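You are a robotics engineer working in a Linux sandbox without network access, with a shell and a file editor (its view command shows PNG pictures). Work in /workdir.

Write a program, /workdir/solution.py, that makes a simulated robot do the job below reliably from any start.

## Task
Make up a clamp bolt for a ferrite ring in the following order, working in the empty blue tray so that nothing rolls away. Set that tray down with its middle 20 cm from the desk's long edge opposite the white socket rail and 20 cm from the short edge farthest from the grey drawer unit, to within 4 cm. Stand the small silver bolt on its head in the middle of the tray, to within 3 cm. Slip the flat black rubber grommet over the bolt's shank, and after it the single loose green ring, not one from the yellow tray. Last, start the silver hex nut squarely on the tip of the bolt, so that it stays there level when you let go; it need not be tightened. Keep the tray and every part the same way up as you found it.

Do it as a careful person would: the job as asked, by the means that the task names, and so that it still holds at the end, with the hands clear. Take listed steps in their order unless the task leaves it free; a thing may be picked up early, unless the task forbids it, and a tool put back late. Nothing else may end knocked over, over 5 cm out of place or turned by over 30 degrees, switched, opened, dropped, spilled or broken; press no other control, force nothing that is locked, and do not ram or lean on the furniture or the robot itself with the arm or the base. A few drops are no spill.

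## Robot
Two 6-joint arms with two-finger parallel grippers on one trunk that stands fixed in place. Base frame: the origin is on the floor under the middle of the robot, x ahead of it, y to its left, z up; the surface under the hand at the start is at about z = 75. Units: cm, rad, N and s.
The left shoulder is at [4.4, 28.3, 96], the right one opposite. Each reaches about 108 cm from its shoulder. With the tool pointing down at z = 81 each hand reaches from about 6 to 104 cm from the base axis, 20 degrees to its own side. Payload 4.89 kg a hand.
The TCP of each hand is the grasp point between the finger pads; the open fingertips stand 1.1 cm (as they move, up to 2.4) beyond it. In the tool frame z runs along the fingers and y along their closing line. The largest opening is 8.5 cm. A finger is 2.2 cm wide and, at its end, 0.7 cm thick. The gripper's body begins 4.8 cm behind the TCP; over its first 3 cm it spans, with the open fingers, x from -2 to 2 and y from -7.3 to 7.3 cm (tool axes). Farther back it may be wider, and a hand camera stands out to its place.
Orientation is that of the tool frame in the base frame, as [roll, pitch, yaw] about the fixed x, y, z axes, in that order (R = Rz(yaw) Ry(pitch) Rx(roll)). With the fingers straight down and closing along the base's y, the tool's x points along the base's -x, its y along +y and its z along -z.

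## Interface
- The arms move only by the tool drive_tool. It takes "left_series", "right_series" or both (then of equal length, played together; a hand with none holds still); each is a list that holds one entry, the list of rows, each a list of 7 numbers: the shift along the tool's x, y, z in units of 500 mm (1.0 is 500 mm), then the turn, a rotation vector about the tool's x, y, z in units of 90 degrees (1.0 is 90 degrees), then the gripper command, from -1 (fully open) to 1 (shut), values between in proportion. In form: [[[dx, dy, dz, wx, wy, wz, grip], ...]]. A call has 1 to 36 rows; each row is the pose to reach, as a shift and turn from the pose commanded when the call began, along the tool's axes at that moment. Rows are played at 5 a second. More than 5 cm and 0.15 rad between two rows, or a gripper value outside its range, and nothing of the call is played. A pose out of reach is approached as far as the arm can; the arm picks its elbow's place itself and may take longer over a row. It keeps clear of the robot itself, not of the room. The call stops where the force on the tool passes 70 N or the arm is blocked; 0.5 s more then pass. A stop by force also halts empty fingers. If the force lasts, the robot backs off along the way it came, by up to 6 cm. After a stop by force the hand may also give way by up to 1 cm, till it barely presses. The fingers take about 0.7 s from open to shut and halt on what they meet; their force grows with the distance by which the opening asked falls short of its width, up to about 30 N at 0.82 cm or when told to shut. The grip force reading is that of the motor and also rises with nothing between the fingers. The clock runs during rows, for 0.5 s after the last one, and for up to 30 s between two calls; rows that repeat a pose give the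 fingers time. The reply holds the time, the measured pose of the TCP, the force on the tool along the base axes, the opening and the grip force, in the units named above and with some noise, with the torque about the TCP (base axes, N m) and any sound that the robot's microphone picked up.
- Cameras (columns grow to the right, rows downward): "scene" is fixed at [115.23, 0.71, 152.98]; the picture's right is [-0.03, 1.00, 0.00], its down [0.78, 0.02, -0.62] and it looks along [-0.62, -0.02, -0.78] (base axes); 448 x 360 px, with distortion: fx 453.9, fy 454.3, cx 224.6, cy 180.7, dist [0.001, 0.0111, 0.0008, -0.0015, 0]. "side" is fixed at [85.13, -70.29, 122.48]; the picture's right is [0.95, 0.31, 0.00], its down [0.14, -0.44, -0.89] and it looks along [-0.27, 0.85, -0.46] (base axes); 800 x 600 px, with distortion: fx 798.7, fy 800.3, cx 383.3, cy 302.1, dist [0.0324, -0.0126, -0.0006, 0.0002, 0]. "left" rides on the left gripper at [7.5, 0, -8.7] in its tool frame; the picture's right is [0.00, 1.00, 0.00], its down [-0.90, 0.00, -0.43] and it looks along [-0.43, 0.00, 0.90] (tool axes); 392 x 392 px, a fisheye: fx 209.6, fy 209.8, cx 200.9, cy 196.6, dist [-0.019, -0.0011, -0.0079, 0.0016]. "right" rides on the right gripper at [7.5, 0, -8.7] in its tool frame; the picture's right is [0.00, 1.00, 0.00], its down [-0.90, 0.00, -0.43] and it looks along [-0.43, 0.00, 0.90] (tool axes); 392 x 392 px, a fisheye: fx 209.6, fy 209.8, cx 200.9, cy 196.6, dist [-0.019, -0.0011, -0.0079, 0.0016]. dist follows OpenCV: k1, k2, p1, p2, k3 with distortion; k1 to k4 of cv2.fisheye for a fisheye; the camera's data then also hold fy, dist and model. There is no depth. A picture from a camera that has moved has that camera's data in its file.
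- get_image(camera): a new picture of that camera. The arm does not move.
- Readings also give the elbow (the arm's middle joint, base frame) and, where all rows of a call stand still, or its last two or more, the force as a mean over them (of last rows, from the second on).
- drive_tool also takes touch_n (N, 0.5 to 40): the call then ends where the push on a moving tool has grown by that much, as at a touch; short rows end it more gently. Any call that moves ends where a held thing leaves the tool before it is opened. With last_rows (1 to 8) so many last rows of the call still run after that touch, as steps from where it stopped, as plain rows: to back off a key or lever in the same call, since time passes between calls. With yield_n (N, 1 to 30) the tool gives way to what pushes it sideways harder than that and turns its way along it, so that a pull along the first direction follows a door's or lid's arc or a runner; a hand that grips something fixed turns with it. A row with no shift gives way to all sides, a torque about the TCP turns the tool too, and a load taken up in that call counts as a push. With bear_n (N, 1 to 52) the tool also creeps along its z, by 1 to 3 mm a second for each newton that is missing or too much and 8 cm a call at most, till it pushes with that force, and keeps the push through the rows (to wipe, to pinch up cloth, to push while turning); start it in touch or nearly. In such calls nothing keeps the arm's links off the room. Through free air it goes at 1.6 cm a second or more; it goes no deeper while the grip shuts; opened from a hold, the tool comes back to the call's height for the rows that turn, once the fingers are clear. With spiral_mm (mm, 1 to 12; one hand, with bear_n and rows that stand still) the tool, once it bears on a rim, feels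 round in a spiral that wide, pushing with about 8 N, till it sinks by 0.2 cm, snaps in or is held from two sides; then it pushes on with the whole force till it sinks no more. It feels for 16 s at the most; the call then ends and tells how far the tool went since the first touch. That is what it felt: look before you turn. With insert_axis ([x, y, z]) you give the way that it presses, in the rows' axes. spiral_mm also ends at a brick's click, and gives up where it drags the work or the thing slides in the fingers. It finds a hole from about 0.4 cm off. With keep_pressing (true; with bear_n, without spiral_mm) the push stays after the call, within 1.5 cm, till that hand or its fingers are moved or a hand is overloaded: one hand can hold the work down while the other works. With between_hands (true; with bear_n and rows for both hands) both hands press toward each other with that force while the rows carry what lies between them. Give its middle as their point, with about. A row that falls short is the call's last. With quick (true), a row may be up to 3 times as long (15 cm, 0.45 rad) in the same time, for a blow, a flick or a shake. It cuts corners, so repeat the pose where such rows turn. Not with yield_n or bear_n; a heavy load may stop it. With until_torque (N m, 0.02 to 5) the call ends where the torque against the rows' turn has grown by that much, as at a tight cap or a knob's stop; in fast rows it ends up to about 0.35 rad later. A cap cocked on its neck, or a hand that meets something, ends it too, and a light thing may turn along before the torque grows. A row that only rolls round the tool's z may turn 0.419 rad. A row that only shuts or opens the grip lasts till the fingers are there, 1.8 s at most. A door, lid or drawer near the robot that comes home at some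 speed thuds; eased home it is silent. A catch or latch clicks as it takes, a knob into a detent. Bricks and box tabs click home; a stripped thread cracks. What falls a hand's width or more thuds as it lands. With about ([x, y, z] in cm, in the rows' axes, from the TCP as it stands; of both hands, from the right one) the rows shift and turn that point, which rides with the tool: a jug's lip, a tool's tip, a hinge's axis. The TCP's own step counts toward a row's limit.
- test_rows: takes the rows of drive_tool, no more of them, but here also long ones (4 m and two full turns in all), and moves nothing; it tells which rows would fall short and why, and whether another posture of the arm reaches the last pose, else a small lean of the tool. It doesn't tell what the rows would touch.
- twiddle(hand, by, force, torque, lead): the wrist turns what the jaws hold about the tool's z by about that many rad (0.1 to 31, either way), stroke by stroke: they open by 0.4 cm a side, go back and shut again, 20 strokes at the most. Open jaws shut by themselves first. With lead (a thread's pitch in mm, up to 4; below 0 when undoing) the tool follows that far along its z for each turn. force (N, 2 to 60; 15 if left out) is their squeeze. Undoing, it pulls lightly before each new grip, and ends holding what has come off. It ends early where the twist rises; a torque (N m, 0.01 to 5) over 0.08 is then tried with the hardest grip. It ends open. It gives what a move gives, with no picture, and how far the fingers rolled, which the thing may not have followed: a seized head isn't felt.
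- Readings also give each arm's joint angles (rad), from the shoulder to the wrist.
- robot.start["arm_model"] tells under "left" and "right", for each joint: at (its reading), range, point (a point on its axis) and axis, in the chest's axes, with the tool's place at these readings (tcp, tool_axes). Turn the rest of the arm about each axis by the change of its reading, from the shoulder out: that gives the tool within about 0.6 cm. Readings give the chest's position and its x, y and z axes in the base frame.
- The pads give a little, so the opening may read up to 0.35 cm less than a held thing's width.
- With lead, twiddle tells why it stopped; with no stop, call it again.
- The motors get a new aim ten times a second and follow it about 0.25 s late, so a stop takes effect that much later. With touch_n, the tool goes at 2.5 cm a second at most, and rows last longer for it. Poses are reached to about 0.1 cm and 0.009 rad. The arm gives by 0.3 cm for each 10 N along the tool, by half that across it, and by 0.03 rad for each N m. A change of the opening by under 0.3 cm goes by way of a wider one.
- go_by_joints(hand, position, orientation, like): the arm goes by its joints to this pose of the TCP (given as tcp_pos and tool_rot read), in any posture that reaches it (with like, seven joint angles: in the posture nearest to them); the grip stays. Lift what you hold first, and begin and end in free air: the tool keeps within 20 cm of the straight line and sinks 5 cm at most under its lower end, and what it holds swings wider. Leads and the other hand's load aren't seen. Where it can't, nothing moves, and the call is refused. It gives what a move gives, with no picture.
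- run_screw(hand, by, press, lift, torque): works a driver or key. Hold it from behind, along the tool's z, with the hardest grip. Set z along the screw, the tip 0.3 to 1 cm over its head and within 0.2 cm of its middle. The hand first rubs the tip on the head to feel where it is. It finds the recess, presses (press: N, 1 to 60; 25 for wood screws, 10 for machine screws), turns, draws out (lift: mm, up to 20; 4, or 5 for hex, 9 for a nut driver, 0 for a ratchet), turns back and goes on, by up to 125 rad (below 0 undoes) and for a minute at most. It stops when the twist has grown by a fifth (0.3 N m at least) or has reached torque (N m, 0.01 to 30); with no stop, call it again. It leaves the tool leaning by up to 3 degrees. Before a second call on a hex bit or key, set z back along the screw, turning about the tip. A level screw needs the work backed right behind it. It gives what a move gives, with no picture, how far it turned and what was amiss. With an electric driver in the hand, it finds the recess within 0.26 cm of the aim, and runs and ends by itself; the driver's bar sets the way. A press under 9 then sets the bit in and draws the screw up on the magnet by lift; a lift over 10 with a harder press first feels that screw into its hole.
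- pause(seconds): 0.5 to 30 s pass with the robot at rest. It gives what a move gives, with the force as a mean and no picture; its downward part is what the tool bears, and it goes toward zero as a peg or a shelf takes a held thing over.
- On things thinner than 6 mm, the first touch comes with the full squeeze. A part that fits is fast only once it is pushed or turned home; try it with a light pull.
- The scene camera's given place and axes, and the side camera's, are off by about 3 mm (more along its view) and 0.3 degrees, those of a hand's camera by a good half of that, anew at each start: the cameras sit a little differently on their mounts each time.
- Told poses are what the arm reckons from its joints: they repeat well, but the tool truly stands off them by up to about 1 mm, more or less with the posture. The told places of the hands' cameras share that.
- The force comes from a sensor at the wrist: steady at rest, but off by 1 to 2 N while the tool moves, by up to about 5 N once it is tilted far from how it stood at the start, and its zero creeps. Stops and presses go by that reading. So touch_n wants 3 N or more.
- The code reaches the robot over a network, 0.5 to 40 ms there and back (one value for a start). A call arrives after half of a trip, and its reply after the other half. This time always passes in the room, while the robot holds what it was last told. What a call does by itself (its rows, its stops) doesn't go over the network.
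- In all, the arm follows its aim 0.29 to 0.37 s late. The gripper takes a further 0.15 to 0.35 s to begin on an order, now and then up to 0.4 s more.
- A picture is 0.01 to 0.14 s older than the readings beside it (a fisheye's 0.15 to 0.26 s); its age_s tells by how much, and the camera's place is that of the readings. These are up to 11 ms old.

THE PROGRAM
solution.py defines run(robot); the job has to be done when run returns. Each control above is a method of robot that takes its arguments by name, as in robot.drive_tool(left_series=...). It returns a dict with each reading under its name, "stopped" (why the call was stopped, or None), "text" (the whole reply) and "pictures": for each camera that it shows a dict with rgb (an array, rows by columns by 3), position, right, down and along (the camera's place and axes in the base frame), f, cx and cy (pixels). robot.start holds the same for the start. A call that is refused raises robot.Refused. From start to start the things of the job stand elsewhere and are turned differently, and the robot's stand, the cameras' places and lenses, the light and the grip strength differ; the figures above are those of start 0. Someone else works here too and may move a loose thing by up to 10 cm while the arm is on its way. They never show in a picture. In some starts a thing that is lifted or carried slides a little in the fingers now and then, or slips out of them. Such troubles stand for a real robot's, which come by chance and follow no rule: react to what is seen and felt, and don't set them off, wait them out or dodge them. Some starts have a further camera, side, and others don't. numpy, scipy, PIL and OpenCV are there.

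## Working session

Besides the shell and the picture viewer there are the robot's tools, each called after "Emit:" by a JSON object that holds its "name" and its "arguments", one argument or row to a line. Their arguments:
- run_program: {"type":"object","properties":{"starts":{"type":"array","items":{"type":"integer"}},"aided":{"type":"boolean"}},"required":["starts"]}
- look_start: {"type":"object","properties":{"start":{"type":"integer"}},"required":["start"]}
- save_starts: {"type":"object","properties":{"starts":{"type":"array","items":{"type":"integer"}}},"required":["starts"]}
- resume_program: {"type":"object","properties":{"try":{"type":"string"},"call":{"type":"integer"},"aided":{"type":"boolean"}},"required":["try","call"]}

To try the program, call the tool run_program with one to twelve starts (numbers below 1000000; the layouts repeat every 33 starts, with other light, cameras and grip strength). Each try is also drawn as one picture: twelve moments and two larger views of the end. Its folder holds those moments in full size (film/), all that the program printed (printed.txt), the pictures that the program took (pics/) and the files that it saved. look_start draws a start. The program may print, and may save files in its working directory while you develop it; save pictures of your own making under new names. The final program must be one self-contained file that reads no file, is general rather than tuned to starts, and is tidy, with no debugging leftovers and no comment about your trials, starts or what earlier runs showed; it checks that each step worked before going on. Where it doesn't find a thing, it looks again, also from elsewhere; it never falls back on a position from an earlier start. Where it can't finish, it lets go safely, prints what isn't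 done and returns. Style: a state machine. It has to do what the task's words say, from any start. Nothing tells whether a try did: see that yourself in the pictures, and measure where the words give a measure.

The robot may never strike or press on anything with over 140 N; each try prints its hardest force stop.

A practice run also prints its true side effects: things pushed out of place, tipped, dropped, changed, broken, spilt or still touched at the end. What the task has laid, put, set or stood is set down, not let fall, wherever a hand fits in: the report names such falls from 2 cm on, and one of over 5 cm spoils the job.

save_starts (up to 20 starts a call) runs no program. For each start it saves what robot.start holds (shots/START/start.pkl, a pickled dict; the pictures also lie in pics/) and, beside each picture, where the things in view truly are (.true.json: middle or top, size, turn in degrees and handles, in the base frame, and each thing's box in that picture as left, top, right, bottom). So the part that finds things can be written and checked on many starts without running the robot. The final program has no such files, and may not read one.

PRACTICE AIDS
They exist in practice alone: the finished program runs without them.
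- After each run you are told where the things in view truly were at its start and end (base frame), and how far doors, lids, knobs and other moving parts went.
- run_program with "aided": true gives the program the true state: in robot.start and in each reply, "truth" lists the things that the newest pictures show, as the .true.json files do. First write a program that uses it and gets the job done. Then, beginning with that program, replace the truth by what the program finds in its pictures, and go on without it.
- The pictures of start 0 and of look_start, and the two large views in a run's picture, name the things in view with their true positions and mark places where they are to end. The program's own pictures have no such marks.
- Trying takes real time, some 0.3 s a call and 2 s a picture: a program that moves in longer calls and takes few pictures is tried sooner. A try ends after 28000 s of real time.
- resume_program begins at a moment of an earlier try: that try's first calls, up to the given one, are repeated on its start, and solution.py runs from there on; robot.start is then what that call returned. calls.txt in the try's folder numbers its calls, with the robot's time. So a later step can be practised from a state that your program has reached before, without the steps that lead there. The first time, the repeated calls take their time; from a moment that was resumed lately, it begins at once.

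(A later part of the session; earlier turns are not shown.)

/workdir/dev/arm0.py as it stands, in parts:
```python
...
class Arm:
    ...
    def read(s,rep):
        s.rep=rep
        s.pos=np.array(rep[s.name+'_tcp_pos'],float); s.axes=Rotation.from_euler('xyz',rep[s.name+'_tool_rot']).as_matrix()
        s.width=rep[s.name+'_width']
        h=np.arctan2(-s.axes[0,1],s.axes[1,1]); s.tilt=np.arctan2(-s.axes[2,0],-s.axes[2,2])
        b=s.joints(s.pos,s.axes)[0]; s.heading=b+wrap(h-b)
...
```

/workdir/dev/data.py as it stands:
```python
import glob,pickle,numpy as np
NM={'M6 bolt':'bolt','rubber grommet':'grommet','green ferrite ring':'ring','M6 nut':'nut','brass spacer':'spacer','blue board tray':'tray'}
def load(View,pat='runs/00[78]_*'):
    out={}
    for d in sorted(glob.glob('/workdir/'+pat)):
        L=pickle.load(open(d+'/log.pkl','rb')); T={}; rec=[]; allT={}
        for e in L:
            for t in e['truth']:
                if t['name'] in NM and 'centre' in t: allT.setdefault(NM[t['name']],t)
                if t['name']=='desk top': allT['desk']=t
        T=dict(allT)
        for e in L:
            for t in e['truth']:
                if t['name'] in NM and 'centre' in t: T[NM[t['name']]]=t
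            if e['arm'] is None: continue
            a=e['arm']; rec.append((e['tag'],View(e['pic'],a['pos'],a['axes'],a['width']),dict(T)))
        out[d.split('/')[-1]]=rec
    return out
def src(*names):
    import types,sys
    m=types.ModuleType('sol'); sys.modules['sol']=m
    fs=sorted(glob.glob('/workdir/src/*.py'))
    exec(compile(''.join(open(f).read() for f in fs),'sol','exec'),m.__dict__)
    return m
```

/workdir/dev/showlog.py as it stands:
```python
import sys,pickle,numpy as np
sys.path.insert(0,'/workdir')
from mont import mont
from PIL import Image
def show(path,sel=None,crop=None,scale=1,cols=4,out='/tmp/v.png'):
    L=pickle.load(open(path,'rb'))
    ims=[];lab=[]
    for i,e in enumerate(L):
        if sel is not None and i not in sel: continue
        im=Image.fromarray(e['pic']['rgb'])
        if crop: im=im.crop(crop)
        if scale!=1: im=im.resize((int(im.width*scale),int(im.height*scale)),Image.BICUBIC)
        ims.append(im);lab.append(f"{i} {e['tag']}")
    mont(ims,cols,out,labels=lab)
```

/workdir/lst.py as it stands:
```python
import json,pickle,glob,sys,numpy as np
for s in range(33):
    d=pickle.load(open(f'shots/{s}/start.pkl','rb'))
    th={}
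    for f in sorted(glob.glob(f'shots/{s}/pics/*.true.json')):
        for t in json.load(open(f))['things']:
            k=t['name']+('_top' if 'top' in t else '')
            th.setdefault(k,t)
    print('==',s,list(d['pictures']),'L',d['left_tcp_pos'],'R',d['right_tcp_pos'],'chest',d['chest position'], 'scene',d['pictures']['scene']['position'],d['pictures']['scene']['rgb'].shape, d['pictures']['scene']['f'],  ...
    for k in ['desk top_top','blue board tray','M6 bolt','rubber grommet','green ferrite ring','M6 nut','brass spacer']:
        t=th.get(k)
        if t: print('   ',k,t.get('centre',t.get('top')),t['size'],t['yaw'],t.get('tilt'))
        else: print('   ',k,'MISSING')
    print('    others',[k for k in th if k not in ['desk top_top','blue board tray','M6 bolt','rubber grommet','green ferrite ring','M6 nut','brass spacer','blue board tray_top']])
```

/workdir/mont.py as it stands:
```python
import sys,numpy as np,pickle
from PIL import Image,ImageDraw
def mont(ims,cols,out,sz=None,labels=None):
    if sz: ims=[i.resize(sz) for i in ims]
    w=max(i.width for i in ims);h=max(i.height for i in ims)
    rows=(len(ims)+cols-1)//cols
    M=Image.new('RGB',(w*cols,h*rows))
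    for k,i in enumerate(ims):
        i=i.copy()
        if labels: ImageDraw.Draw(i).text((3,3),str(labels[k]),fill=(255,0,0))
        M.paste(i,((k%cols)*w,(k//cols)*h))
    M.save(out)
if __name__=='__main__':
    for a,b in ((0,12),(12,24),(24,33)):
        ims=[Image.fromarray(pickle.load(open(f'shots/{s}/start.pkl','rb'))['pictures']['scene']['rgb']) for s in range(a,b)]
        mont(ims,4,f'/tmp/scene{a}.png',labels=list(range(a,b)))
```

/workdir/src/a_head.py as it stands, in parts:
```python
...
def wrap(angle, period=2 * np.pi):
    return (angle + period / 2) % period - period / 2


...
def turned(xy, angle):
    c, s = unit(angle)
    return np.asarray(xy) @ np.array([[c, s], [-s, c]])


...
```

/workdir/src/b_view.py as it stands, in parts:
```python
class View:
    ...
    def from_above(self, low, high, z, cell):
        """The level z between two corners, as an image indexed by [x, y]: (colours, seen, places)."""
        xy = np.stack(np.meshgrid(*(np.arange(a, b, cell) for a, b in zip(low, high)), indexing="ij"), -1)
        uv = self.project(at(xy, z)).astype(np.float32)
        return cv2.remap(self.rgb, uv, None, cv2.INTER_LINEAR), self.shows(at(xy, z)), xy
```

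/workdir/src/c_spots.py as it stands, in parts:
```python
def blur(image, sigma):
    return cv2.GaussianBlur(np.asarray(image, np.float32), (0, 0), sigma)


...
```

View /tmp/v.png

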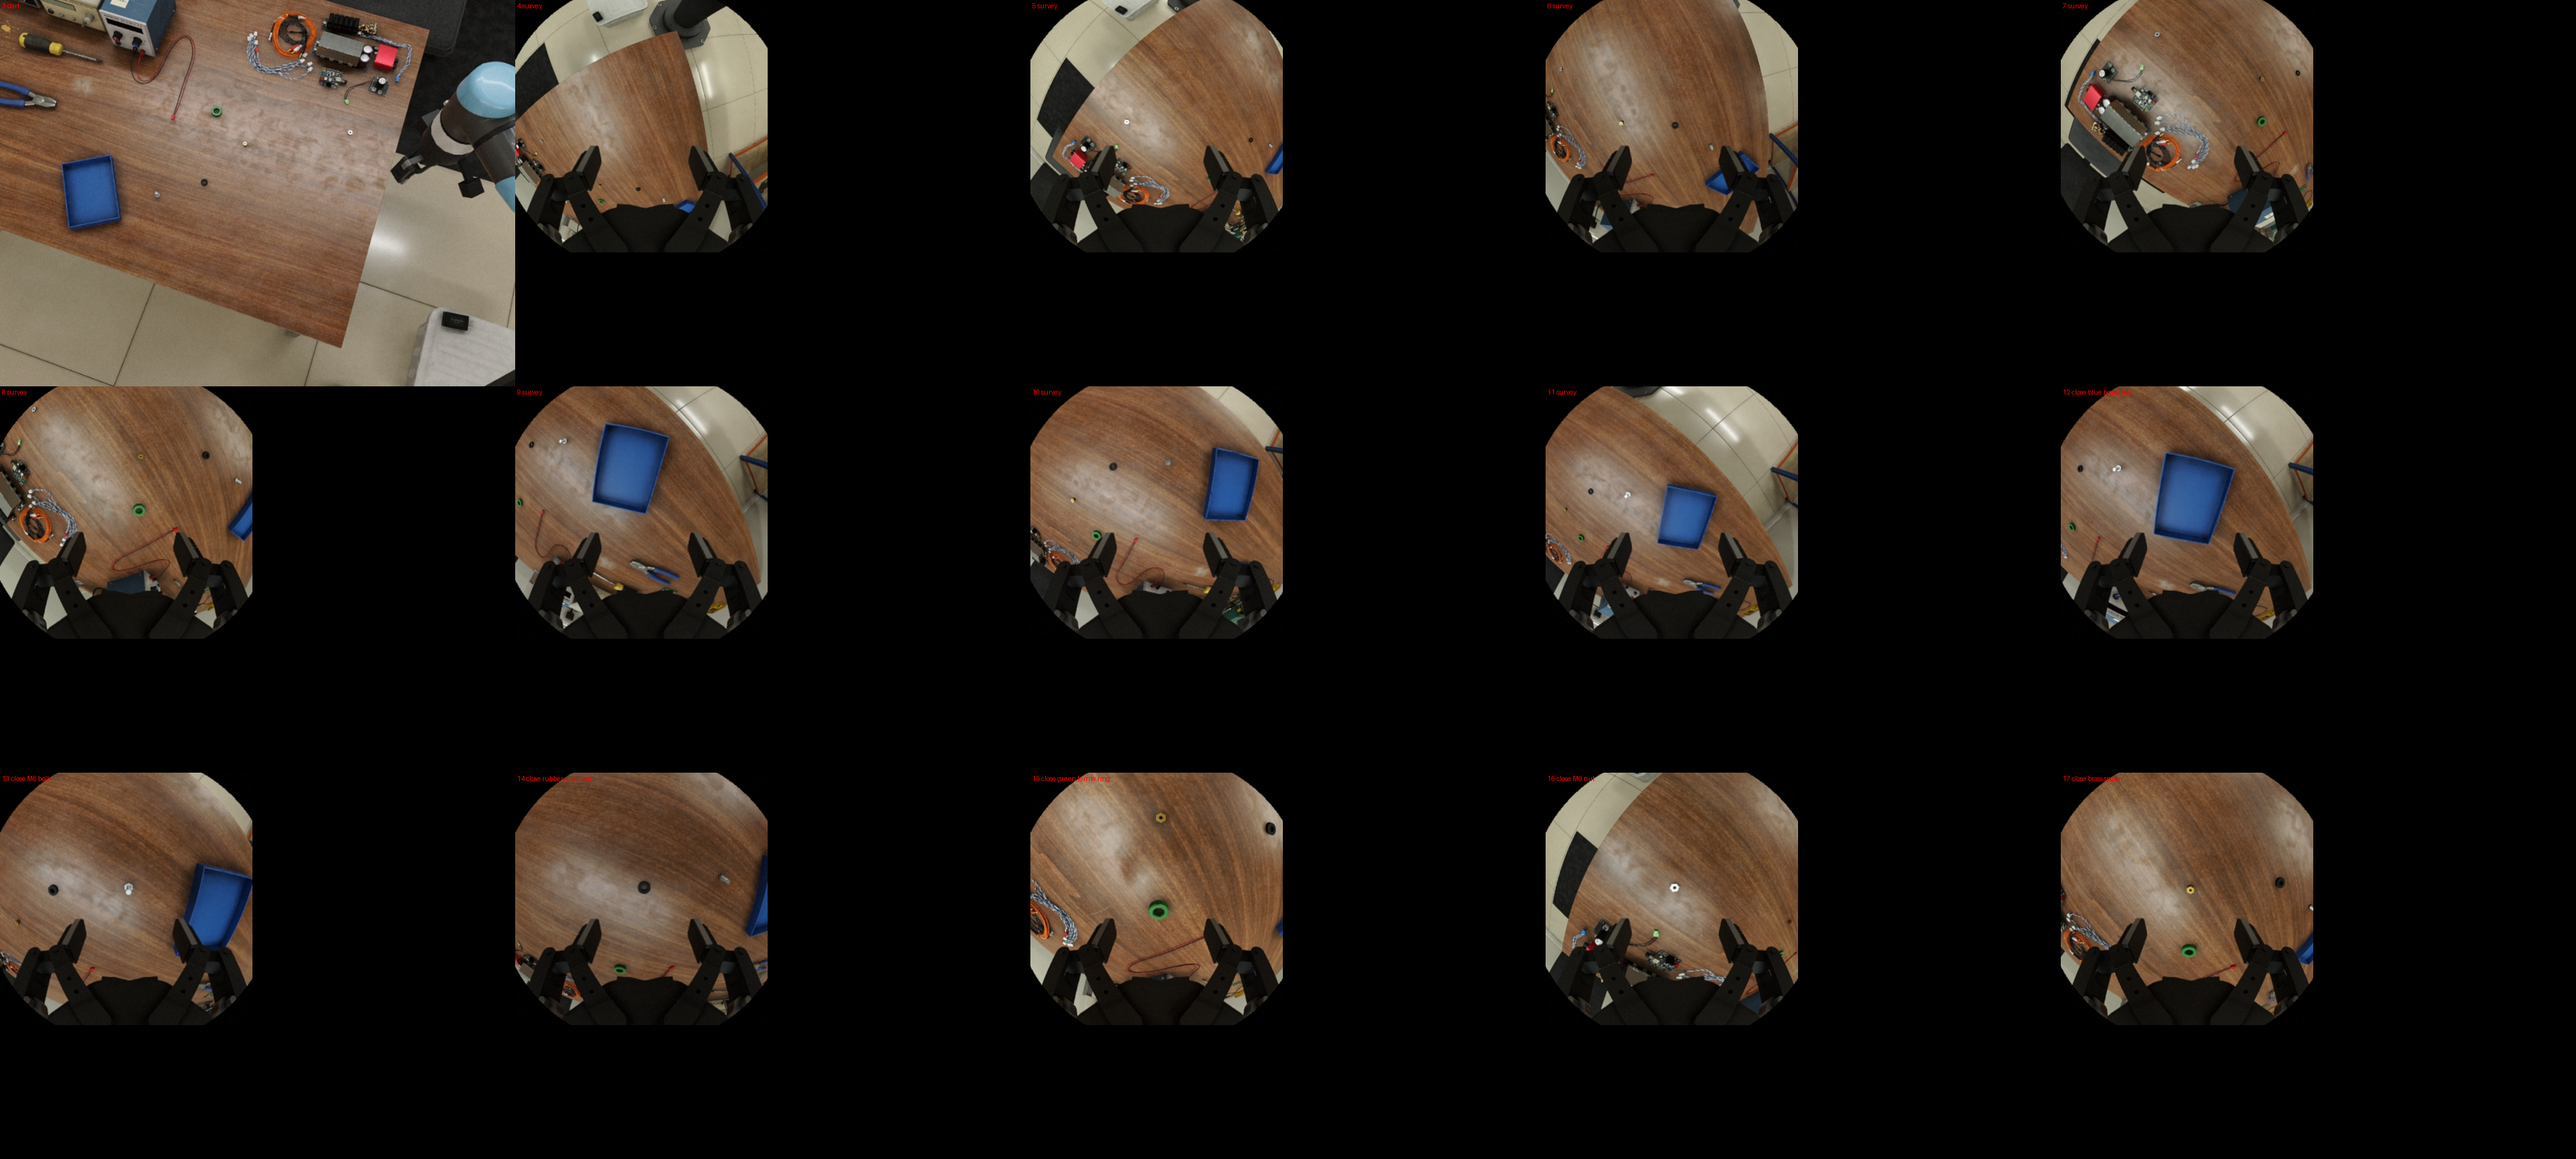

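```bash
cd /workdir; python lst.py | grep -v others | cut -c1-200 | awk '/^==/{printf "\n%s %s ", $1,$2; next} {gsub(/\[|\]|,/,""); if ($1=="desk") printf "D(%s,%s) ",$3,$4; else if ($1=="blue") printf "T(%s,%s,%s) ",$4,$5,$10; else if ($1=="green") printf "r(%s,%s) ",$4,$5; else printf "%s(%s,%s) ",substr($2,1,1),$3,$4}'
```

```text
== 0 D(120.2,21.2) T(76.2,15.3,-121.0) b(85.6,3.4) g(68.4,4.8) r(82.4,-0.3) n(84.6,-18.5) s(84.8,-8.6) 
== 1 D(MISSING,) T(64.5,6.8,-112.0) b(75.9,-14.3) g(82.6,0.1) r(84.7,-12.6) n(52.2,-19.4) s(MISSING,) 
== 2 D(123.7,17.7) T(86.8,20.9,128.0) b(61.1,-18.9) g(86.0,-9.9) r(62.7,-31.6) n(85.7,-32.8) s(MISSING,) 
== 3 D(113.1,21.2) T(73.8,25.6,-147.0) b(80.5,17.7) g(76.7,-6.4) r(83.0,-26.7) n(72.4,-5.7) s(MISSING,) 
== 4 D(127.3,21.2) T(109.4,24.3,-54.0) b(94.6,-9.9) g(98.8,12.0) r(85.3,6.5) n(85.3,-35.9) s(MISSING,) 
== 5 D(120.2,21.2) T(60.2,8.6,125.0) b(76.6,-20.9) g(92.8,24.9) r(89.0,-0.9) n(69.7,-33.4) s(MISSING,) 
== 6 D(123.7,24.8) T(82.7,27.3,-107.0) b(89.4,-15.5) g(92.7,11.1) r(88.7,-24.2) n(95.4,-17.4) s(MISSING,) 
== 7 D(MISSING,) T(70.5,14.9,-160.0) b(94.7,5.9) g(97.0,-10.5) r(75.9,1.1) n(71.0,-20.4) s(82.1,-11.2) 
== 8 D(116.7,17.7) T(71.4,14.3,-158.0) b(98.4,14.2) g(94.0,4.7) r(66.8,-21.6) n(88.4,-8.2) s(89.5,-3.8) 
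== 9 D(113.1,21.2) T(65.1,2.9,-176.0) b(72.9,-17.2) g(92.8,-12.2) r(92.2,-18.1) n(61.4,-24.0) s(MISSING,) 
== 10 D(MISSING,) T(84.3,20.8,86.0) b(94.7,3.1) g(94.9,-10.2) r(73.7,8.6) n(58.8,-27.5) s(MISSING,) 
== 11 D(MISSING,) T(79.8,15.8,-156.0) b(89.8,2.8) g(87.8,-8.6) r(72.9,3.9) n(77.8,-1.7) s(88.2,-0.6) 
== 12 D(113.1,21.2) T(70.9,21.4,161.0) b(81.0,9.1) g(89.7,-11.5) r(75.3,8.1) n(75.6,-20.4) s(81.3,-4.9) 
== 13 D(120.2,21.2) T(71.1,13.4,-9.0) b(84.4,-0.8) g(99.6,21.9) r(83.4,7.3) n(84.1,-12.2) s(MISSING,) 
== 14 D(123.7,17.7) T(99.8,11.3,-125.0) b(92.8,-19.0) g(83.4,-2.3) r(88.4,-25.3) n(79.0,-19.2) s(MISSING,) 
== 15 D(123.7,17.7) T(76.9,15.8,44.0) b(69.9,0.0) g(87.8,-2.8) r(65.2,-27.1) n(82.2,-28.8) s(MISSING,) 
== 16 D(123.7,24.8) T(73.0,17.1,-101.0) b(89.4,27.0) g(91.9,3.5) r(90.9,-13.3) n(80.5,-22.8) s(MISSING,) 
== 17 D(127.3,21.2) T(105.9,30.3,41.0) b(105.6,-9.3) g(84.3,14.8) r(89.6,1.2) n(75.4,-35.1) s(MISSING,) 
== 18 D(116.7,17.7) T(89.1,18.4,-121.0) b(84.5,5.7) g(71.8,6.0) r(61.0,10.9) n(92.4,-12.8) s(83.5,-2.9) 
== 19 D(MISSING,) T(84.2,16.6,170.0) b(76.7,-23.0) g(88.8,29.0) r(68.9,-32.4) n(88.5,-15.3) s(84.9,-8.5) 
== 20 D(MISSING,) T(86.6,30.9,63.0) b(63.3,10.4) g(96.0,20.2) r(76.9,5.7) n(88.9,-29.9) s(83.8,-9.5) 
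== 21 D(MISSING,) T(102.4,32.5,8.0) b(91.1,21.9) g(95.7,-4.2) r(88.2,-13.0) n(78.3,-28.8) s(MISSING,) 
== 22 D(120.2,21.2) T(86.2,28.5,132.0) b(82.9,18.4) g(81.8,-0.3) r(74.2,0.9) n(70.4,2.1) s(MISSING,) 
== 23 D(113.1,21.2) T(80.0,23.5,43.0) b(75.7,-21.1) g(89.2,8.6) r(81.7,-21.6) n(44.1,-15.4) s(78.7,-7.6) 
== 24 D(MISSING,) T(95.3,42.3,-86.0) b(98.8,22.8) g(86.7,18.1) r(69.8,20.0) n(78.2,-13.3) s(MISSING,) 
== 25 D(120.2,21.2) T(101.8,37.5,1.0) b(67.2,6.1) g(71.8,5.9) r(92.8,-14.4) n(55.9,-18.1) s(MISSING,) 
== 26 D(116.7,17.7) T(63.5,12.2,46.0) b(76.3,3.6) g(89.2,1.5) r(86.3,-16.7) n(84.2,-34.6) s(MISSING,) 
== 27 D(MISSING,) T(70.8,-0.4,-42.0) b(86.4,-16.4) g(75.3,28.6) r(84.9,-9.8) n(58.5,-19.9) s(87.8,-5.6) 
== 28 D(MISSING,) T(82.0,25.4,165.0) b(90.9,8.1) g(79.3,-0.1) r(61.9,8.2) n(80.3,-32.6) s(MISSING,) 
== 29 D(MISSING,) T(67.8,10.3,48.0) b(87.3,-21.4) g(90.2,-11.4) r(81.9,-26.7) n(56.6,-13.6) s(MISSING,) 
== 30 D(120.2,21.2) T(88.8,26.7,166.0) b(82.0,13.9) g(80.2,3.3) r(94.8,-6.6) n(76.4,-32.2) s(84.4,-9.0) 
== 31 D(120.2,21.2) T(85.8,26.9,-139.0) b(77.6,-21.1) g(76.6,9.0) r(88.4,-30.1) n(94.3,-20.7) s(MISSING,) 
== 32 D(120.2,14.2) T(85.2,21.3,-62.0) b(86.3,0.7) g(79.2,-3.5) r(70.6,-3.7) n(72.0,-25.4) s(83.7,-16.7) 
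```

```bash
cd /workdir; python -c "
import sys; sys.path.insert(0,'dev')
from showlog import *
L=pickle.load(open('runs/005_start0/log.pkl','rb'))
sel=[i for i,e in enumerate(L) if e['cam']=='right' and ' g1' not in e['tag'] and ' g0' not in e['tag']]
print([(i,L[i]['tag']) for i in sel])
show('runs/005_start0/log.pkl',sel=sel,crop=(140,150,260,290),scale=2.2,cols=7)
"; cat runs/005_start0/printed.txt | cut -c1-220 | tail -30
```

```text
[(3, 'M6 bolt pre'), (4, 'M6 bolt grip'), (5, 'M6 bolt lifted'), (6, 'M6 bolt over'), (7, 'M6 bolt close'), (9, 'M6 bolt down'), (11, 'M6 bolt after'), (13, 'rubber grommet pre'), (18, 'rubber grommet grip'), (19, 'rubber grommet lifted'), (20, 'rubber grommet over'), (21, 'rubber grommet close'), (23, 'rubber grommet down'), (25, 'rubber grommet after'), (27, 'green ferrite ring pre'), (28, 'green ferrite ring grip'), (29, 'green ferrite ring lifted'), (30, 'green ferrite ring over'), (31, 'green ferrite ring close'), (33, 'green ferrite ring down'), (35, 'green ferrite ring after'), (37, 'M6 nut pre'), (38, 'M6 nut grip'), (39, 'M6 nut lifted'), (40, 'M6 nut over'), (41, 'M6 nut close'), (43, 'M6 nut down'), (45, 'M6 nut after')]
grip 1.0 right t 61.6 p [68.49  4.77 77.53] err [ 0.04 -0.01 -0.02] rerr [ 0.0006  0.002  -0.0016] w 1.0 F [ 0.1  0.  -0.2] gf 0.0
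grip 0.6 right t 63.5 p [68.49  4.77 77.53] err [ 0.04 -0.01 -0.02] rerr [ 0.0006  0.002  -0.0016] w 0.59 F [-0.4  0.6 -0.2] gf 0.0
grip 0 right t 65.7 p [68.49  4.77 77.53] err [ 0.04 -0.01 -0.02] rerr [ 0.0006  0.002  -0.0016] w 0.0 F [ 0.2  0.5 -0.6] gf 23.1
rubber grommet grip right t 68.0 p [68.49  4.77 77.53] err [ 0.04 -0.01 -0.02] rerr [ 0.0006  0.002  -0.0016] w 1.21 F [ 0.2  0.5 -0.2] gf 0.0
  TRUTH  [('tray', [63.6, -7.2, 76.1], -121.0, 0), ('bolt', [63.5, -7.1, 76.2], 66.0, 0), ('grommet', [60.0, 6.2, 75.2], -39.0, 0), ('ring', [82.4, -0.3, 75.5], -39.0, 0), ('nut', [84.6, -18.5, 75.2], 61.0, 0)]
 right t 69.3 p [68.39  4.77 81.97] err [-0.01 -0.03 -0.03] rerr [ 0.0006  0.002  -0.0016] w 1.21 F [ 0.   0.1 -0.5] gf 0.3
fine2 right t 75.9 p [63.55 -7.04 80.11] err [ 0.01 -0.    0.01] rerr [ 0.0006  0.002  -0.0016] w 1.21 F [ 0.1  1.3 -0.8] gf 0.0
  TRUTH  [('tray', [63.6, -7.2, 76.1], -121.0, 0), ('bolt', [63.5, -7.1, 76.2], 66.0, 0), ('grommet', [60.0, 6.2, 75.2], -39.0, 0), ('ring', [82.4, -0.3, 75.5], -39.0, 0), ('nut', [84.6, -18.5, 75.2], 61.0, 0)]
down right t 79.9 p [63.54 -7.05 77.83] err [ 0.   -0.01 -0.02] rerr [ 0.0006  0.002  -0.0016] w 1.21 F [-0.3  0.1  0.3] gf 0.0
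  TRUTH  [('tray', [63.6, -7.2, 76.1], -121.0, 0), ('bolt', [63.5, -7.1, 76.2], 66.0, 0), ('grommet', [60.0, 6.2, 75.2], -39.0, 0), ('ring', [82.4, -0.3, 75.5], -39.0, 0), ('nut', [84.6, -18.5, 75.2], 61.0, 0)]
  TRUTH  [('tray', [63.6, -7.2, 76.1], -121.0, 0), ('bolt', [63.5, -7.1, 76.2], 66.0, 0), ('grommet', [60.0, 6.2, 75.2], -39.0, 0), ('ring', [82.4, -0.3, 75.5], -39.0, 0), ('nut', [84.6, -18.5, 75.2], 61.0, 0)]
fine2 right t 90.8 p [82.48 -0.29 77.64] err [ 0.04 -0.02 -0.05] rerr [ 0.0006  0.002  -0.0016] w 3.81 F [-0.6  0.5 -0.9] gf 0.1
green ferrite ring grip right t 93.4 p [82.48 -0.29 77.63] err [ 0.04 -0.02 -0.06] rerr [ 0.0006  0.002  -0.0016] w 2.36 F [-0.7  0.3 -0.4] gf 14.8
  TRUTH  [('tray', [63.6, -7.2, 76.1], -121.0, 0), ('bolt', [63.5, -7.1, 76.2], 66.0, 0), ('grommet', [60.0, 6.2, 75.2], -39.0, 0), ('ring', [82.4, -0.3, 79.8], -39.0, 0), ('nut', [84.6, -18.5, 75.2], 61.0, 0)]
 right t 94.7 p [82.42 -0.31 81.97] err [ 0.02 -0.01 -0.03] rerr [ 0.0006  0.002  -0.0016] w 2.36 F [ 0.2  0.7 -1. ] gf 14.6
fine2 right t 101.7 p [63.54 -7.02 80.25] err [-0.01 -0.   -0.06] rerr [ 0.0006  0.002  -0.0016] w 2.36 F [ 0.1 -0.1  0.1] gf 14.7
  TRUTH  [('tray', [63.6, -7.2, 76.1], -121.0, 0), ('bolt', [63.5, -7.1, 76.2], 66.0, 0), ('grommet', [60.0, 6.2, 75.2], -39.0, 0), ('ring', [63.5, -7.0, 78.1], -40.0, 0), ('nut', [84.6, -18.5, 75.2], 61.0, 0)]
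down right t 105.0 p [63.55 -7.01 78.53] err [-0.    0.01 -0.03] rerr [ 0.0006  0.002  -0.0016] w 2.36 F [ 0.2  0.5 -0.5] gf 14.2
  TRUTH  [('tray', [63.6, -7.2, 76.1], -121.0, 0), ('bolt', [63.5, -7.1, 76.2], 66.0, 0), ('grommet', [60.0, 6.2, 75.2], -39.0, 0), ('ring', [63.5, -7.0, 76.4], -40.0, 0), ('nut', [84.6, -18.5, 75.2], 61.0, 0)]
  TRUTH  [('tray', [63.6, -7.2, 76.1], -121.0, 0), ('bolt', [63.5, -7.0, 76.2], 65.0, 0), ('grommet', [60.0, 6.2, 75.2], -39.0, 0), ('ring', [63.5, -6.8, 75.7], -43.0, 0), ('nut', [84.6, -18.5, 75.2], 61.0, 0)]
fine0 right t 112.9 p [ 84.6  -18.5   77.52] err [0. 0. 0.] rerr [ 0.0005 -0.004   0.0001] w 2.57 F [ 0.  -0.4 -0.4] gf 0.0
M6 nut grip right t 115.6 p [ 84.61 -18.5   77.52] err [0.01 0.   0.  ] rerr [ 0.0005 -0.004   0.0001] w 1.0 F [-0.3  0.  -0.5] gf 14.7
  TRUTH  [('tray', [63.6, -7.2, 76.1], -121.0, 0), ('bolt', [63.5, -7.0, 76.2], 65.0, 0), ('grommet', [60.0, 6.2, 75.2], -39.0, 0), ('ring', [63.5, -6.8, 75.7], -43.0, 0), ('nut', [84.6, -18.5, 79.7], 61.0, 1)]
 right t 116.9 p [ 84.6  -18.5   81.99] err [ 0.    0.   -0.01] rerr [ 0.0004 -0.002   0.0001] w 1.0 F [ 0.1  0.9 -0.7] gf 14.7
fine0 right t 121.0 p [63.62 -7.09 80.13] err [0.02 0.01 0.01] rerr [0.0004 0.     0.0004] w 1.0 F [ 0.5 -0.1  0.2] gf 15.0
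  TRUTH  [('tray', [63.6, -7.2, 76.1], -121.0, 0), ('bolt', [63.5, -7.0, 76.2], 65.0, 0), ('grommet', [60.0, 6.2, 75.2], -39.0, 0), ('ring', [63.5, -6.8, 75.7], -43.0, 0), ('nut', [63.6, -7.1, 77.9], 60.0, 1)]
STOP stopped in row 6 (right hand): the force on the tool changed by as much as was asked; the commanded pose now lies on the row's line, as far along as the tool got
down right t 122.8 p [63.65 -7.06 79.76] err [0. 0. 0.] rerr [0. 0. 0.] w 1.0 F [0.2 0.4 1.4] gf 15.0
  TRUTH  [('tray', [63.6, -7.2, 76.1], -121.0, 0), ('bolt', [63.5, -6.9, 76.2], 65.0, 0), ('grommet', [60.0, 6.2, 75.2], -39.0, 0), ('ring', [63.5, -6.8, 75.7], -43.0, 0), ('nut', [63.7, -7.1, 77.5], 60.0, 1)]
  TRUTH  [('tray', [63.6, -7.2, 76.1], -121.0, 0), ('bolt', [63.5, -6.9, 76.2], 65.0, 0), ('grommet', [60.0, 6.2, 75.2], -39.0, 0), ('ring', [63.5, -6.8, 75.7], -43.0, 0), ('nut', [64.0, -7.3, 76.7], 44.0, 90)]
```

View /tmp/v.png

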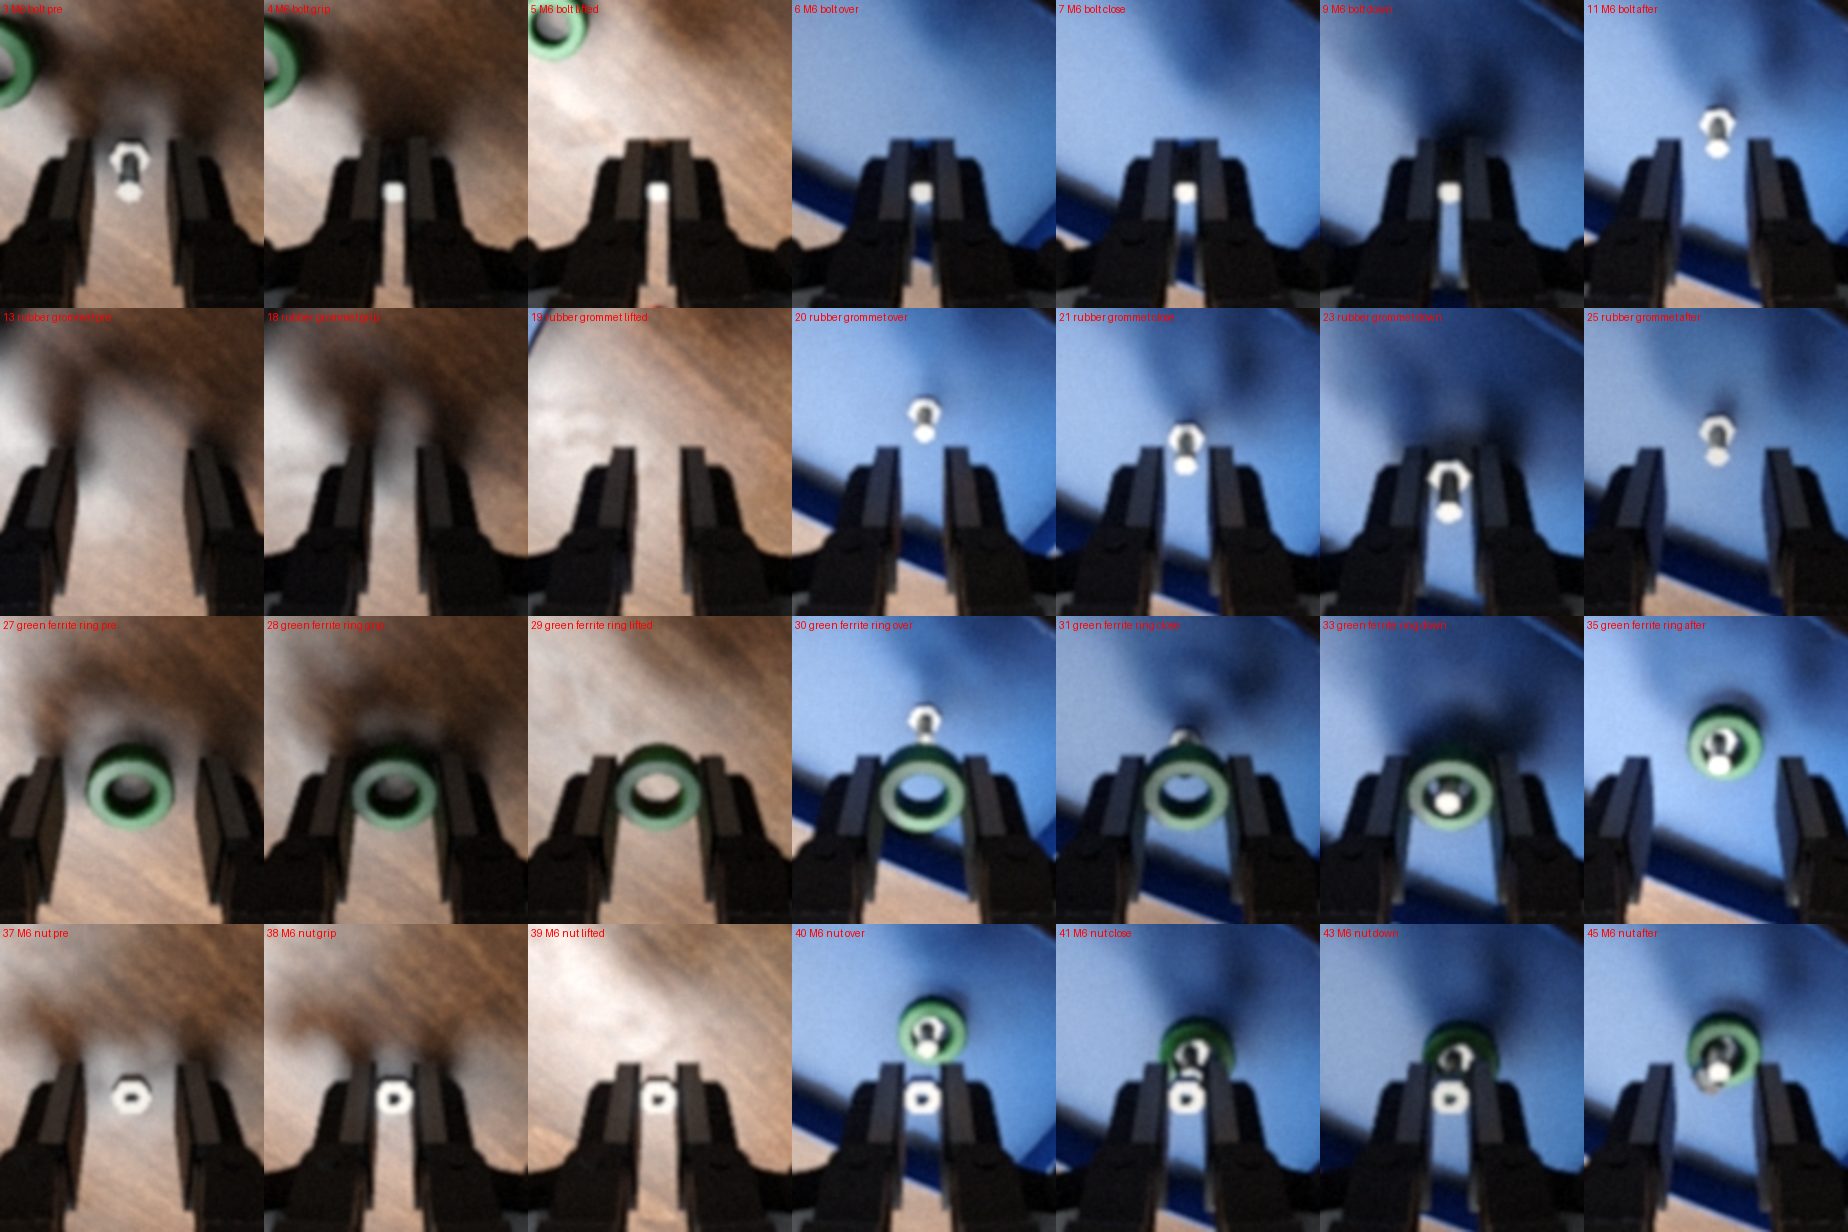

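```bash
cd /workdir; cat > src/e_big.py <<'EOF'
@dataclass(frozen=True)
class Frame:
    """A place and a turn on the desk: the desk's near corner, or the tray's middle."""

    xy: np.ndarray
    yaw: float

    def local(self, xy):
        return turned(xy - self.xy, -self.yaw)

    def place(self, local):
        return self.xy + turned(local, self.yaw)


def find_corner(view):
    """The desk's corner that points at the robot, with the desk in its first quadrant."""
    cell, edge = 0.4, 70
    rgb, seen, xy = view.from_above(view.eye[:2] - 50, view.eye[:2] + 50, DESK_Z, cell)
    red, green, _ = np.moveaxis(blur(rgb, 1.0) + 20, -1, 0)
    wood = np.where(seen, np.clip((red - green) / (red + green), -0.05, 0.15), np.nan).astype(np.float32)
    best = 0.0, None
    for yaw in np.radians(np.arange(-90, 0, 1.5)):
        grid = Frame(view.eye[:2], yaw).place(xy - view.eye[:2])
        index = np.float32((grid - xy[0, 0]) / cell)
        upright = cv2.remap(wood, index[..., 1], index[..., 0], cv2.INTER_LINEAR, borderValue=np.nan)
        steps = [np.nan_to_num(np.roll(upright, -2, axis) - np.roll(upright, 2, axis)) for axis in (0, 1)]
        score = np.minimum(cv2.blur(steps[0], (edge, 3), anchor=(0, 1)), cv2.blur(steps[1], (3, edge), anchor=(1, 0)))
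        if score.max() > best[0]:
            best = score.max(), Frame(grid.reshape(-1, 2)[score.argmax()], yaw)
    return best[1] if best[0] > 0.015 else None


def blue_patches(view):
    """Broad blue things as (area, Frame, size). What looks blue both at the level of the
    tray's rim and at that of its foot is the tray's footprint."""
    cell, blue = 0.1, True
    for z in (DESK_Z, DESK_Z + TRAY_HEIGHT):
        rgb, seen, xy = view.from_above(view.eye[:2] - 32, view.eye[:2] + 32, z, cell)
        red, green, b = np.moveaxis(np.float32(rgb) + 8, -1, 0)
        blue = blue & seen & (b > 1.25 * red) & (b > 1.1 * green)
    disc = cv2.getStructuringElement(cv2.MORPH_ELLIPSE, (21, 21))
    blue = cv2.morphologyEx(np.uint8(blue), cv2.MORPH_CLOSE, np.ones((5, 5), np.uint8))
    patches = []
    for outline in cv2.findContours(cv2.morphologyEx(blue, cv2.MORPH_OPEN, disc), cv2.RETR_EXTERNAL, cv2.CHAIN_APPROX_NONE)[0]:
        middle, size, angle = cv2.minAreaRect(np.float32(xy[outline[:, 0, 1], outline[:, 0, 0]]))
        frame = Frame(np.array(middle), np.radians(angle + 90 * (size[0] < size[1])))
        patches.append((cv2.contourArea(outline) * cell**2, frame, np.sort(size)[::-1]))
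    return sorted(patches, key=lambda p: -p[0])


def find_tray(view):
    for area, frame, size in blue_patches(view):
        if np.all(np.abs(size - 2 * TRAY_HALF) < 0.8) and area > 0.8 * size.prod():
            return frame
    return None


EOF
cat > /tmp/t1.py <<'EOF'
import sys; sys.path.insert(0,'/workdir/dev')
import data, numpy as np, time
S=data.src(); D=data.load(S.View)
for run,rec in D.items():
    T=rec[0][2]; c=np.array(T['desk']['top'][:2]); t=time.time()
    f=S.find_corner(rec[0][1]); 
    print(run,'goal err',None if f is None else (np.round(f.place([20,20])-(c+[-56.57,-28.28]),2),round(np.degrees(f.yaw),1)),round(time.time()-t,2), 'others',[None if (g:=S.find_corner(r[1])) is None else np.round(g.place([20,20])-(c+[-56.57,-28.28]),0).tolist() for r in rec[1:4]])
    out=[]
    for tag,v,T in rec:
        if tag!='survey' and 'tray' not in tag: continue
        for a,fr,sz in S.blue_patches(v)[:2]:
            e=fr.xy-T['tray']['centre'][:2]
            if a>25: out.append(f"{'C' if 'tray' in tag else ''}[{a:.0f} e{e[0]:.2f},{e[1]:.2f} y{np.degrees(S.wrap(fr.yaw-np.radians(T['tray']['yaw']),np.pi)):.1f} {sz[0]:.1f}x{sz[1]:.1f}]")
    print('    ',' '.join(out))
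EOF
python /tmp/t1.py
```

```text
007_start17 goal err (array([ 0.15, -0.41]), np.float64(-45.0)) 0.11 others [[-0.0, -1.0], [24.0, 30.0], [45.0, -42.0]]
     [131 e-0.03,-0.01 y0.5 14.9x11.1] C[155 e-0.04,0.02 y0.3 15.0x11.1]
007_start26 goal err (array([0.02, 0.61]), np.float64(-43.5)) 0.1 others [[30.0, 15.0], [33.0, 34.0], [46.0, -43.0]]
     [39 e0.42,-4.21 y4.0 9.2x4.9] [157 e0.12,-0.29 y0.6 14.9x10.8] [48 e2.60,-0.48 y0.4 12.0x6.7] [150 e0.00,0.06 y-1.0 14.6x11.2] C[159 e-0.06,-0.02 y-0.1 14.9x10.9]
008_start30 goal err (array([-0.06,  0.15]), np.float64(-45.0)) 0.11 others [[36.0, -34.0], None, [45.0, -43.0]]
     [160 e-0.14,0.01 y-0.0 14.9x11.0] [156 e-0.17,-0.24 y-0.0 14.9x10.8] [157 e-0.21,-0.11 y-0.3 14.8x11.0] C[159 e-0.08,-0.04 y-0.0 14.9x11.0]
008_start34 goal err (array([0.12, 0.27]), np.float64(-43.5)) 0.11 others [[12.0, -12.0], [27.0, 29.0], [46.0, -45.0]]
     [102 e-0.35,-1.12 y0.5 13.1x10.6] [81 e-0.98,-2.84 y-89.1 10.9x9.8] [159 e0.01,-0.34 y0.6 14.9x11.0] [84 e2.06,-0.69 y0.2 14.9x6.6] [143 e-0.10,0.19 y0.2 14.6x11.1] C[149 e-0.05,0.16 y0.5 14.9x10.8]
008_start35 goal err (array([ 0.11, -0.07]), np.float64(-45.0)) 0.11 others [[1.0, 0.0], None, [45.0, -43.0]]
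     [30 e0.66,-4.81 y-1.1 6.4x6.0] [58 e1.37,-3.02 y88.5 9.4x8.3] [154 e-0.02,0.32 y-0.5 14.7x10.8] [153 e-0.18,-0.18 y-0.4 14.8x10.7] [150 e-0.36,0.23 y-0.4 14.6x10.7] C[154 e-0.26,0.12 y-0.3 14.7x10.8]
008_start37 goal err (array([ 0.13, -0.33]), np.float64(-45.0)) 0.1 others [[-0.0, -1.0], [27.0, 31.0], [44.0, -43.0]]
     [72 e-1.19,1.21 y-0.7 11.4x9.7] C[147 e0.50,0.07 y0.3 15.0x11.0]
008_start38 goal err (array([ 0.22, -0.1 ]), np.float64(-45.0)) 0.1 others [[10.0, -10.0], [25.0, 24.0], [45.0, -42.0]]
     [66 e1.86,-3.64 y-89.5 10.6x7.3] [61 e1.82,-5.76 y55.0 12.9x7.4] [151 e0.38,-0.35 y-0.5 14.5x10.8] [105 e0.62,0.57 y-1.3 15.6x8.5] C[170 e0.11,-0.11 y-0.6 15.4x11.4]
008_start39 goal err (array([-0.13,  1.02]), np.float64(-43.5)) 0.11 others [[36.0, -37.0], [44.0, -8.0], [46.0, -45.0]]
     [163 e-0.22,0.24 y0.0 15.1x11.1] [163 e-0.22,0.21 y0.4 15.0x11.2] [162 e-0.30,0.11 y-0.0 15.1x11.1] C[160 e-0.26,0.12 y0.1 15.0x11.0]
008_start42 goal err (array([-0.08, -0.18]), np.float64(-45.0)) 0.11 others [[13.0, -14.0], [31.0, 28.0], [45.0, -43.0]]
     [127 e-0.51,-0.46 y0.4 14.2x10.8] [138 e-0.24,-1.26 y-4.0 15.3x9.7] [160 e-0.02,-0.05 y0.1 14.9x11.0] [94 e2.68,-0.11 y-89.6 11.0x9.1] [121 e0.76,-0.28 y0.6 13.0x10.8] C[162 e-0.22,-0.22 y0.2 15.0x11.1]
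008_start52 goal err (array([-0.49,  0.43]), np.float64(-43.5)) 0.11 others [[36.0, -35.0], None, [45.0, -43.0]]
     [61 e3.09,-3.03 y58.8 10.7x8.9] [115 e-0.17,-0.22 y1.0 15.0x10.7] [158 e-0.15,-0.33 y-0.3 15.0x10.9] [160 e-0.22,-0.35 y-0.2 15.0x11.0] [147 e-0.26,-0.29 y-0.6 14.7x10.9] C[158 e-0.21,-0.24 y-0.2 14.9x11.0]
008_start56 goal err (array([ 0.48, -0.13]), np.float64(-45.0)) 0.11 others [[45.0, -41.0], [59.0, -18.0], [46.0, -44.0]]
     [25 e-4.52,-3.13 y88.1 8.3x4.3] [159 e-0.01,0.09 y-0.5 15.0x11.1] [163 e-0.09,-0.06 y-0.5 15.0x11.1] [162 e-0.16,0.03 y-1.0 15.0x11.1] C[160 e-0.11,-0.03 y-0.7 14.9x11.0]
008_start58 goal err (array([-0.47,  0.47]), np.float64(-45.0)) 0.13 others [[36.0, -35.0], None, [45.0, -46.0]]
     [125 e-0.01,-0.20 y-1.0 14.9x10.9] [59 e-4.11,-0.25 y89.0 10.8x6.6] C[164 e0.21,-0.12 y0.1 15.1x11.1]
008_start60 goal err (array([-0.36,  0.42]), np.float64(-45.0)) 0.12 others [[19.0, -19.0], [25.0, 26.0], [46.0, -43.0]]
     [95 e-0.68,-0.64 y-0.7 14.9x9.3] [153 e0.09,0.07 y-0.4 15.0x11.0] [163 e-0.07,0.04 y-0.1 15.1x11.1] [64 e2.97,-2.62 y89.7 10.8x7.2] [89 e1.48,-1.29 y0.0 11.1x11.1] [153 e0.04,-0.28 y-0.2 15.0x10.8] [145 e0.17,-0.26 y0.0 14.7x10.7] C[161 e-0.07,0.04 y-0.1 15.1x11.0]
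008_start64 goal err (array([-0.24,  0.56]), np.float64(-43.5)) 0.12 others [[36.0, -42.0], [48.0, -9.0], [45.0, -43.0]]
     [165 e-0.23,-0.02 y-0.4 15.2x11.2] [161 e-0.04,0.11 y0.0 14.9x11.2] [160 e-0.18,0.05 y-0.2 14.9x11.1] C[164 e-0.16,0.03 y-0.2 15.1x11.2]
```

```bash
cd /workdir; python - <<'EOF'
import re
s=open('src/e_big.py').read()
s=s.replace("""        steps = [np.nan_to_num(np.roll(upright, -2, axis) - np.roll(upright, 2, axis)) for axis in (0, 1)]
""","""        steps = [np.nan_to_num(np.roll(upright, -2, axis) - np.roll(upright, 2, axis)) for axis in (0, 1)]
        steps = np.tanh(np.array(steps) / 0.05)
""").replace("return best[1] if best[0] > 0.015 else None","return best[1] if best[0] > THR else None").replace("np.arange(-90, 0, 1.5)","np.arange(-90, 0, 1.0)")
open('/tmp/e_big.py','w').write(s.replace("return best[1] if best[0] > THR else None","return best"))
open('src/e_big.py','w').write(s.replace('THR','0.5'))
EOF
cat > /tmp/t1.py <<'EOF'
import sys; sys.path.insert(0,'/workdir/dev')
import data, numpy as np, time
S=data.src(); exec(open('/tmp/e_big.py').read(),S.__dict__); D=data.load(S.View)
for run,rec in D.items():
    T=rec[0][2]; c=np.array(T['desk']['top'][:2]); t=time.time()
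    out=[]
    for r in rec[:8]:
        s,f=S.find_corner(r[1]); e=np.linalg.norm(f.place([20,20])-(c+[-56.57,-28.28]))
        out.append(f"{s:.2f}/{e:.1f}")
    print(run,out)
EOF
python /tmp/t1.py
```

```text
007_start17 ['0.72/0.6', '0.38/1.6', '0.24/35.2', '0.38/64.3', '0.25/34.7', '0.19/68.1', '0.28/51.4', '0.23/61.3']
007_start26 ['0.79/0.2', '0.32/50.6', '0.38/47.9', '0.44/62.9', '0.30/53.9', '0.32/73.5', '0.37/47.4', '0.45/45.7']
008_start30 ['0.84/0.2', '0.38/50.3', '0.24/42.9', '0.45/62.1', '0.35/53.9', '0.46/72.2', '0.33/70.0', '0.41/67.9']
008_start34 ['0.72/0.1', '0.30/50.6', '0.38/40.1', '0.51/64.4', '0.29/53.8', '0.25/70.6', '0.30/39.9', '0.35/39.6']
008_start35 ['0.73/0.1', '0.33/1.1', '0.21/40.1', '0.42/62.3', '0.28/53.9', '0.59/61.1', '0.56/62.3', '0.47/63.1']
008_start37 ['0.73/0.4', '0.36/1.4', '0.25/40.5', '0.36/61.6', '0.30/34.6', '0.27/66.5', '0.26/52.0', '0.24/58.6']
008_start38 ['0.80/0.6', '0.51/13.7', '0.49/33.6', '0.46/61.8', '0.33/61.2', '0.27/66.2', '0.29/31.7', '0.58/31.9']
008_start39 ['0.72/0.7', '0.33/51.3', '0.20/45.2', '0.53/64.5', '0.25/54.4', '0.44/67.1', '0.28/51.6', '0.43/65.0']
008_start42 ['0.89/0.2', '0.26/37.0', '0.30/39.1', '0.42/63.1', '0.35/64.1', '0.31/73.3', '0.21/54.2', '0.29/63.2']
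008_start52 ['0.79/0.5', '0.33/50.3', '0.23/39.8', '0.45/62.5', '0.31/61.4', '0.28/56.4', '0.45/58.6', '0.33/59.3']
008_start56 ['0.86/0.5', '0.28/62.3', '0.30/61.4', '0.44/63.6', '0.38/62.8', '0.49/65.7', '0.23/62.6', '0.52/66.1']
008_start58 ['0.78/0.7', '0.30/50.5', '0.24/39.3', '0.50/64.7', '0.32/62.0', '0.26/70.1', '0.23/51.2', '0.30/61.2']
008_start60 ['0.78/0.6', '0.30/50.9', '0.60/36.0', '0.47/63.0', '0.30/53.6', '0.26/70.2', '0.60/35.0', '0.59/34.9']
008_start64 ['0.78/0.2', '0.30/50.7', '0.21/47.6', '0.47/62.7', '0.36/56.2', '0.53/67.5', '0.23/51.6', '0.40/67.9']
```

```bash
cd /workdir; python - <<'EOF'
s=open('src/e_big.py').read()
old=s[s.index("    return best[1] if best[0] > 0.5"):s.index("def blue_patches")]
new='''    if best[0] < 0.45:
        return None
    local = best[1].local(xy)
    quadrants = [seen & np.all(np.abs(local - middle) < 6, -1) for middle in ((8, 8), (8, -8), (-8, 8), (-8, -8))]
    desk, *floor = [np.median(wood[q]) for q in quadrants if q.any()]
    return best[1] if len(floor) >= 2 and desk > max(floor) + 0.03 else None


'''
s=s.replace(old,new); open('src/e_big.py','w').write(s)
EOF
cat > /tmp/t1.py <<'EOF'
import sys; sys.path.insert(0,'/workdir/dev')
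import data, numpy as np, time
S=data.src(); D=data.load(S.View)
for run,rec in D.items():
    T=rec[0][2]; c=np.array(T['desk']['top'][:2]); t=time.time()
    out=[]
    for r in rec[:8]:
        f=S.find_corner(r[1])
        out.append('-' if f is None else f"{np.linalg.norm(f.place([20,20])-(c+[-56.57,-28.28])):.1f}")
    print(run,out)
EOF
python /tmp/t1.py
python - <<'EOF'
import pickle,numpy as np
L=pickle.load(open('/workdir/runs/008_start30/log.pkl','rb'))
T={}
for e in L:
    for t in e['truth']: T.setdefault(t['name'],t)
c=np.array(T['desk top']['top'][:2])+[-84.85,-28.28]
for n,t in T.items():
    p=np.array(t.get('centre',t.get('top'))); d=p[:2]-c
    print(n,p,'u,v',np.round([(d[0]+d[1])*.7071,(d[0]-d[1])*.7071]),t['size'])
EOF
```

```text
007_start17 ['0.6', '-', '-', '-', '-', '-', '-', '-']
007_start26 ['0.2', '-', '-', '-', '-', '-', '-', '-']
008_start30 ['0.2', '-', '-', '62.1', '-', '-', '-', '-']
008_start34 ['0.1', '-', '-', '64.4', '-', '-', '-', '-']
008_start35 ['0.1', '-', '-', '-', '-', '61.1', '62.3', '63.1']
008_start37 ['0.4', '-', '-', '-', '-', '-', '-', '-']
008_start38 ['0.6', '13.7', '33.6', '61.8', '-', '-', '-', '31.9']
008_start39 ['0.7', '-', '-', '64.5', '-', '-', '-', '-']
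008_start42 ['0.2', '-', '-', '-', '-', '-', '-', '-']
008_start52 ['0.5', '-', '-', '62.5', '-', '-', '-', '-']
008_start56 ['0.5', '-', '-', '-', '-', '65.7', '-', '-']
008_start58 ['0.7', '-', '-', '64.7', '-', '-', '-', '-']
008_start60 ['0.6', '-', '-', '63.0', '-', '-', '35.0', '-']
008_start64 ['0.2', '-', '-', '62.7', '-', '67.5', '-', '-']
blue board tray [88.8 26.7 76.1] u,v [62. 14.] [15.0, 11.0, 2.2]
desk top [120.2  21.2  75. ] u,v [80. 40.] [154.0, 76.0]
M6 bolt [82.  13.9 76. ] u,v [48. 18.] [1.1, 1.0, 2.0]
rubber grommet [80.2  3.3 75.2] u,v [39. 24.] [1.6, 1.6, 0.5]
green ferrite ring [94.8 -6.6 75.5] u,v [42. 42.] [2.3, 2.3, 1.0]
M6 nut [ 76.4 -32.2  75.2] u,v [11. 47.] [1.1, 1.0, 0.5]
green plug [ 83.6 -35.4  75.3] u,v [14. 54.] [0.8, 0.6, 1.1]
gate transformer board [ 83.8 -44.4  76.4] u,v [ 8. 61.] [4.2, 4.1, 2.8]Traceback (most recent call last):
  File "<stdin>", line 9, in <module>
KeyError: 'size'
```

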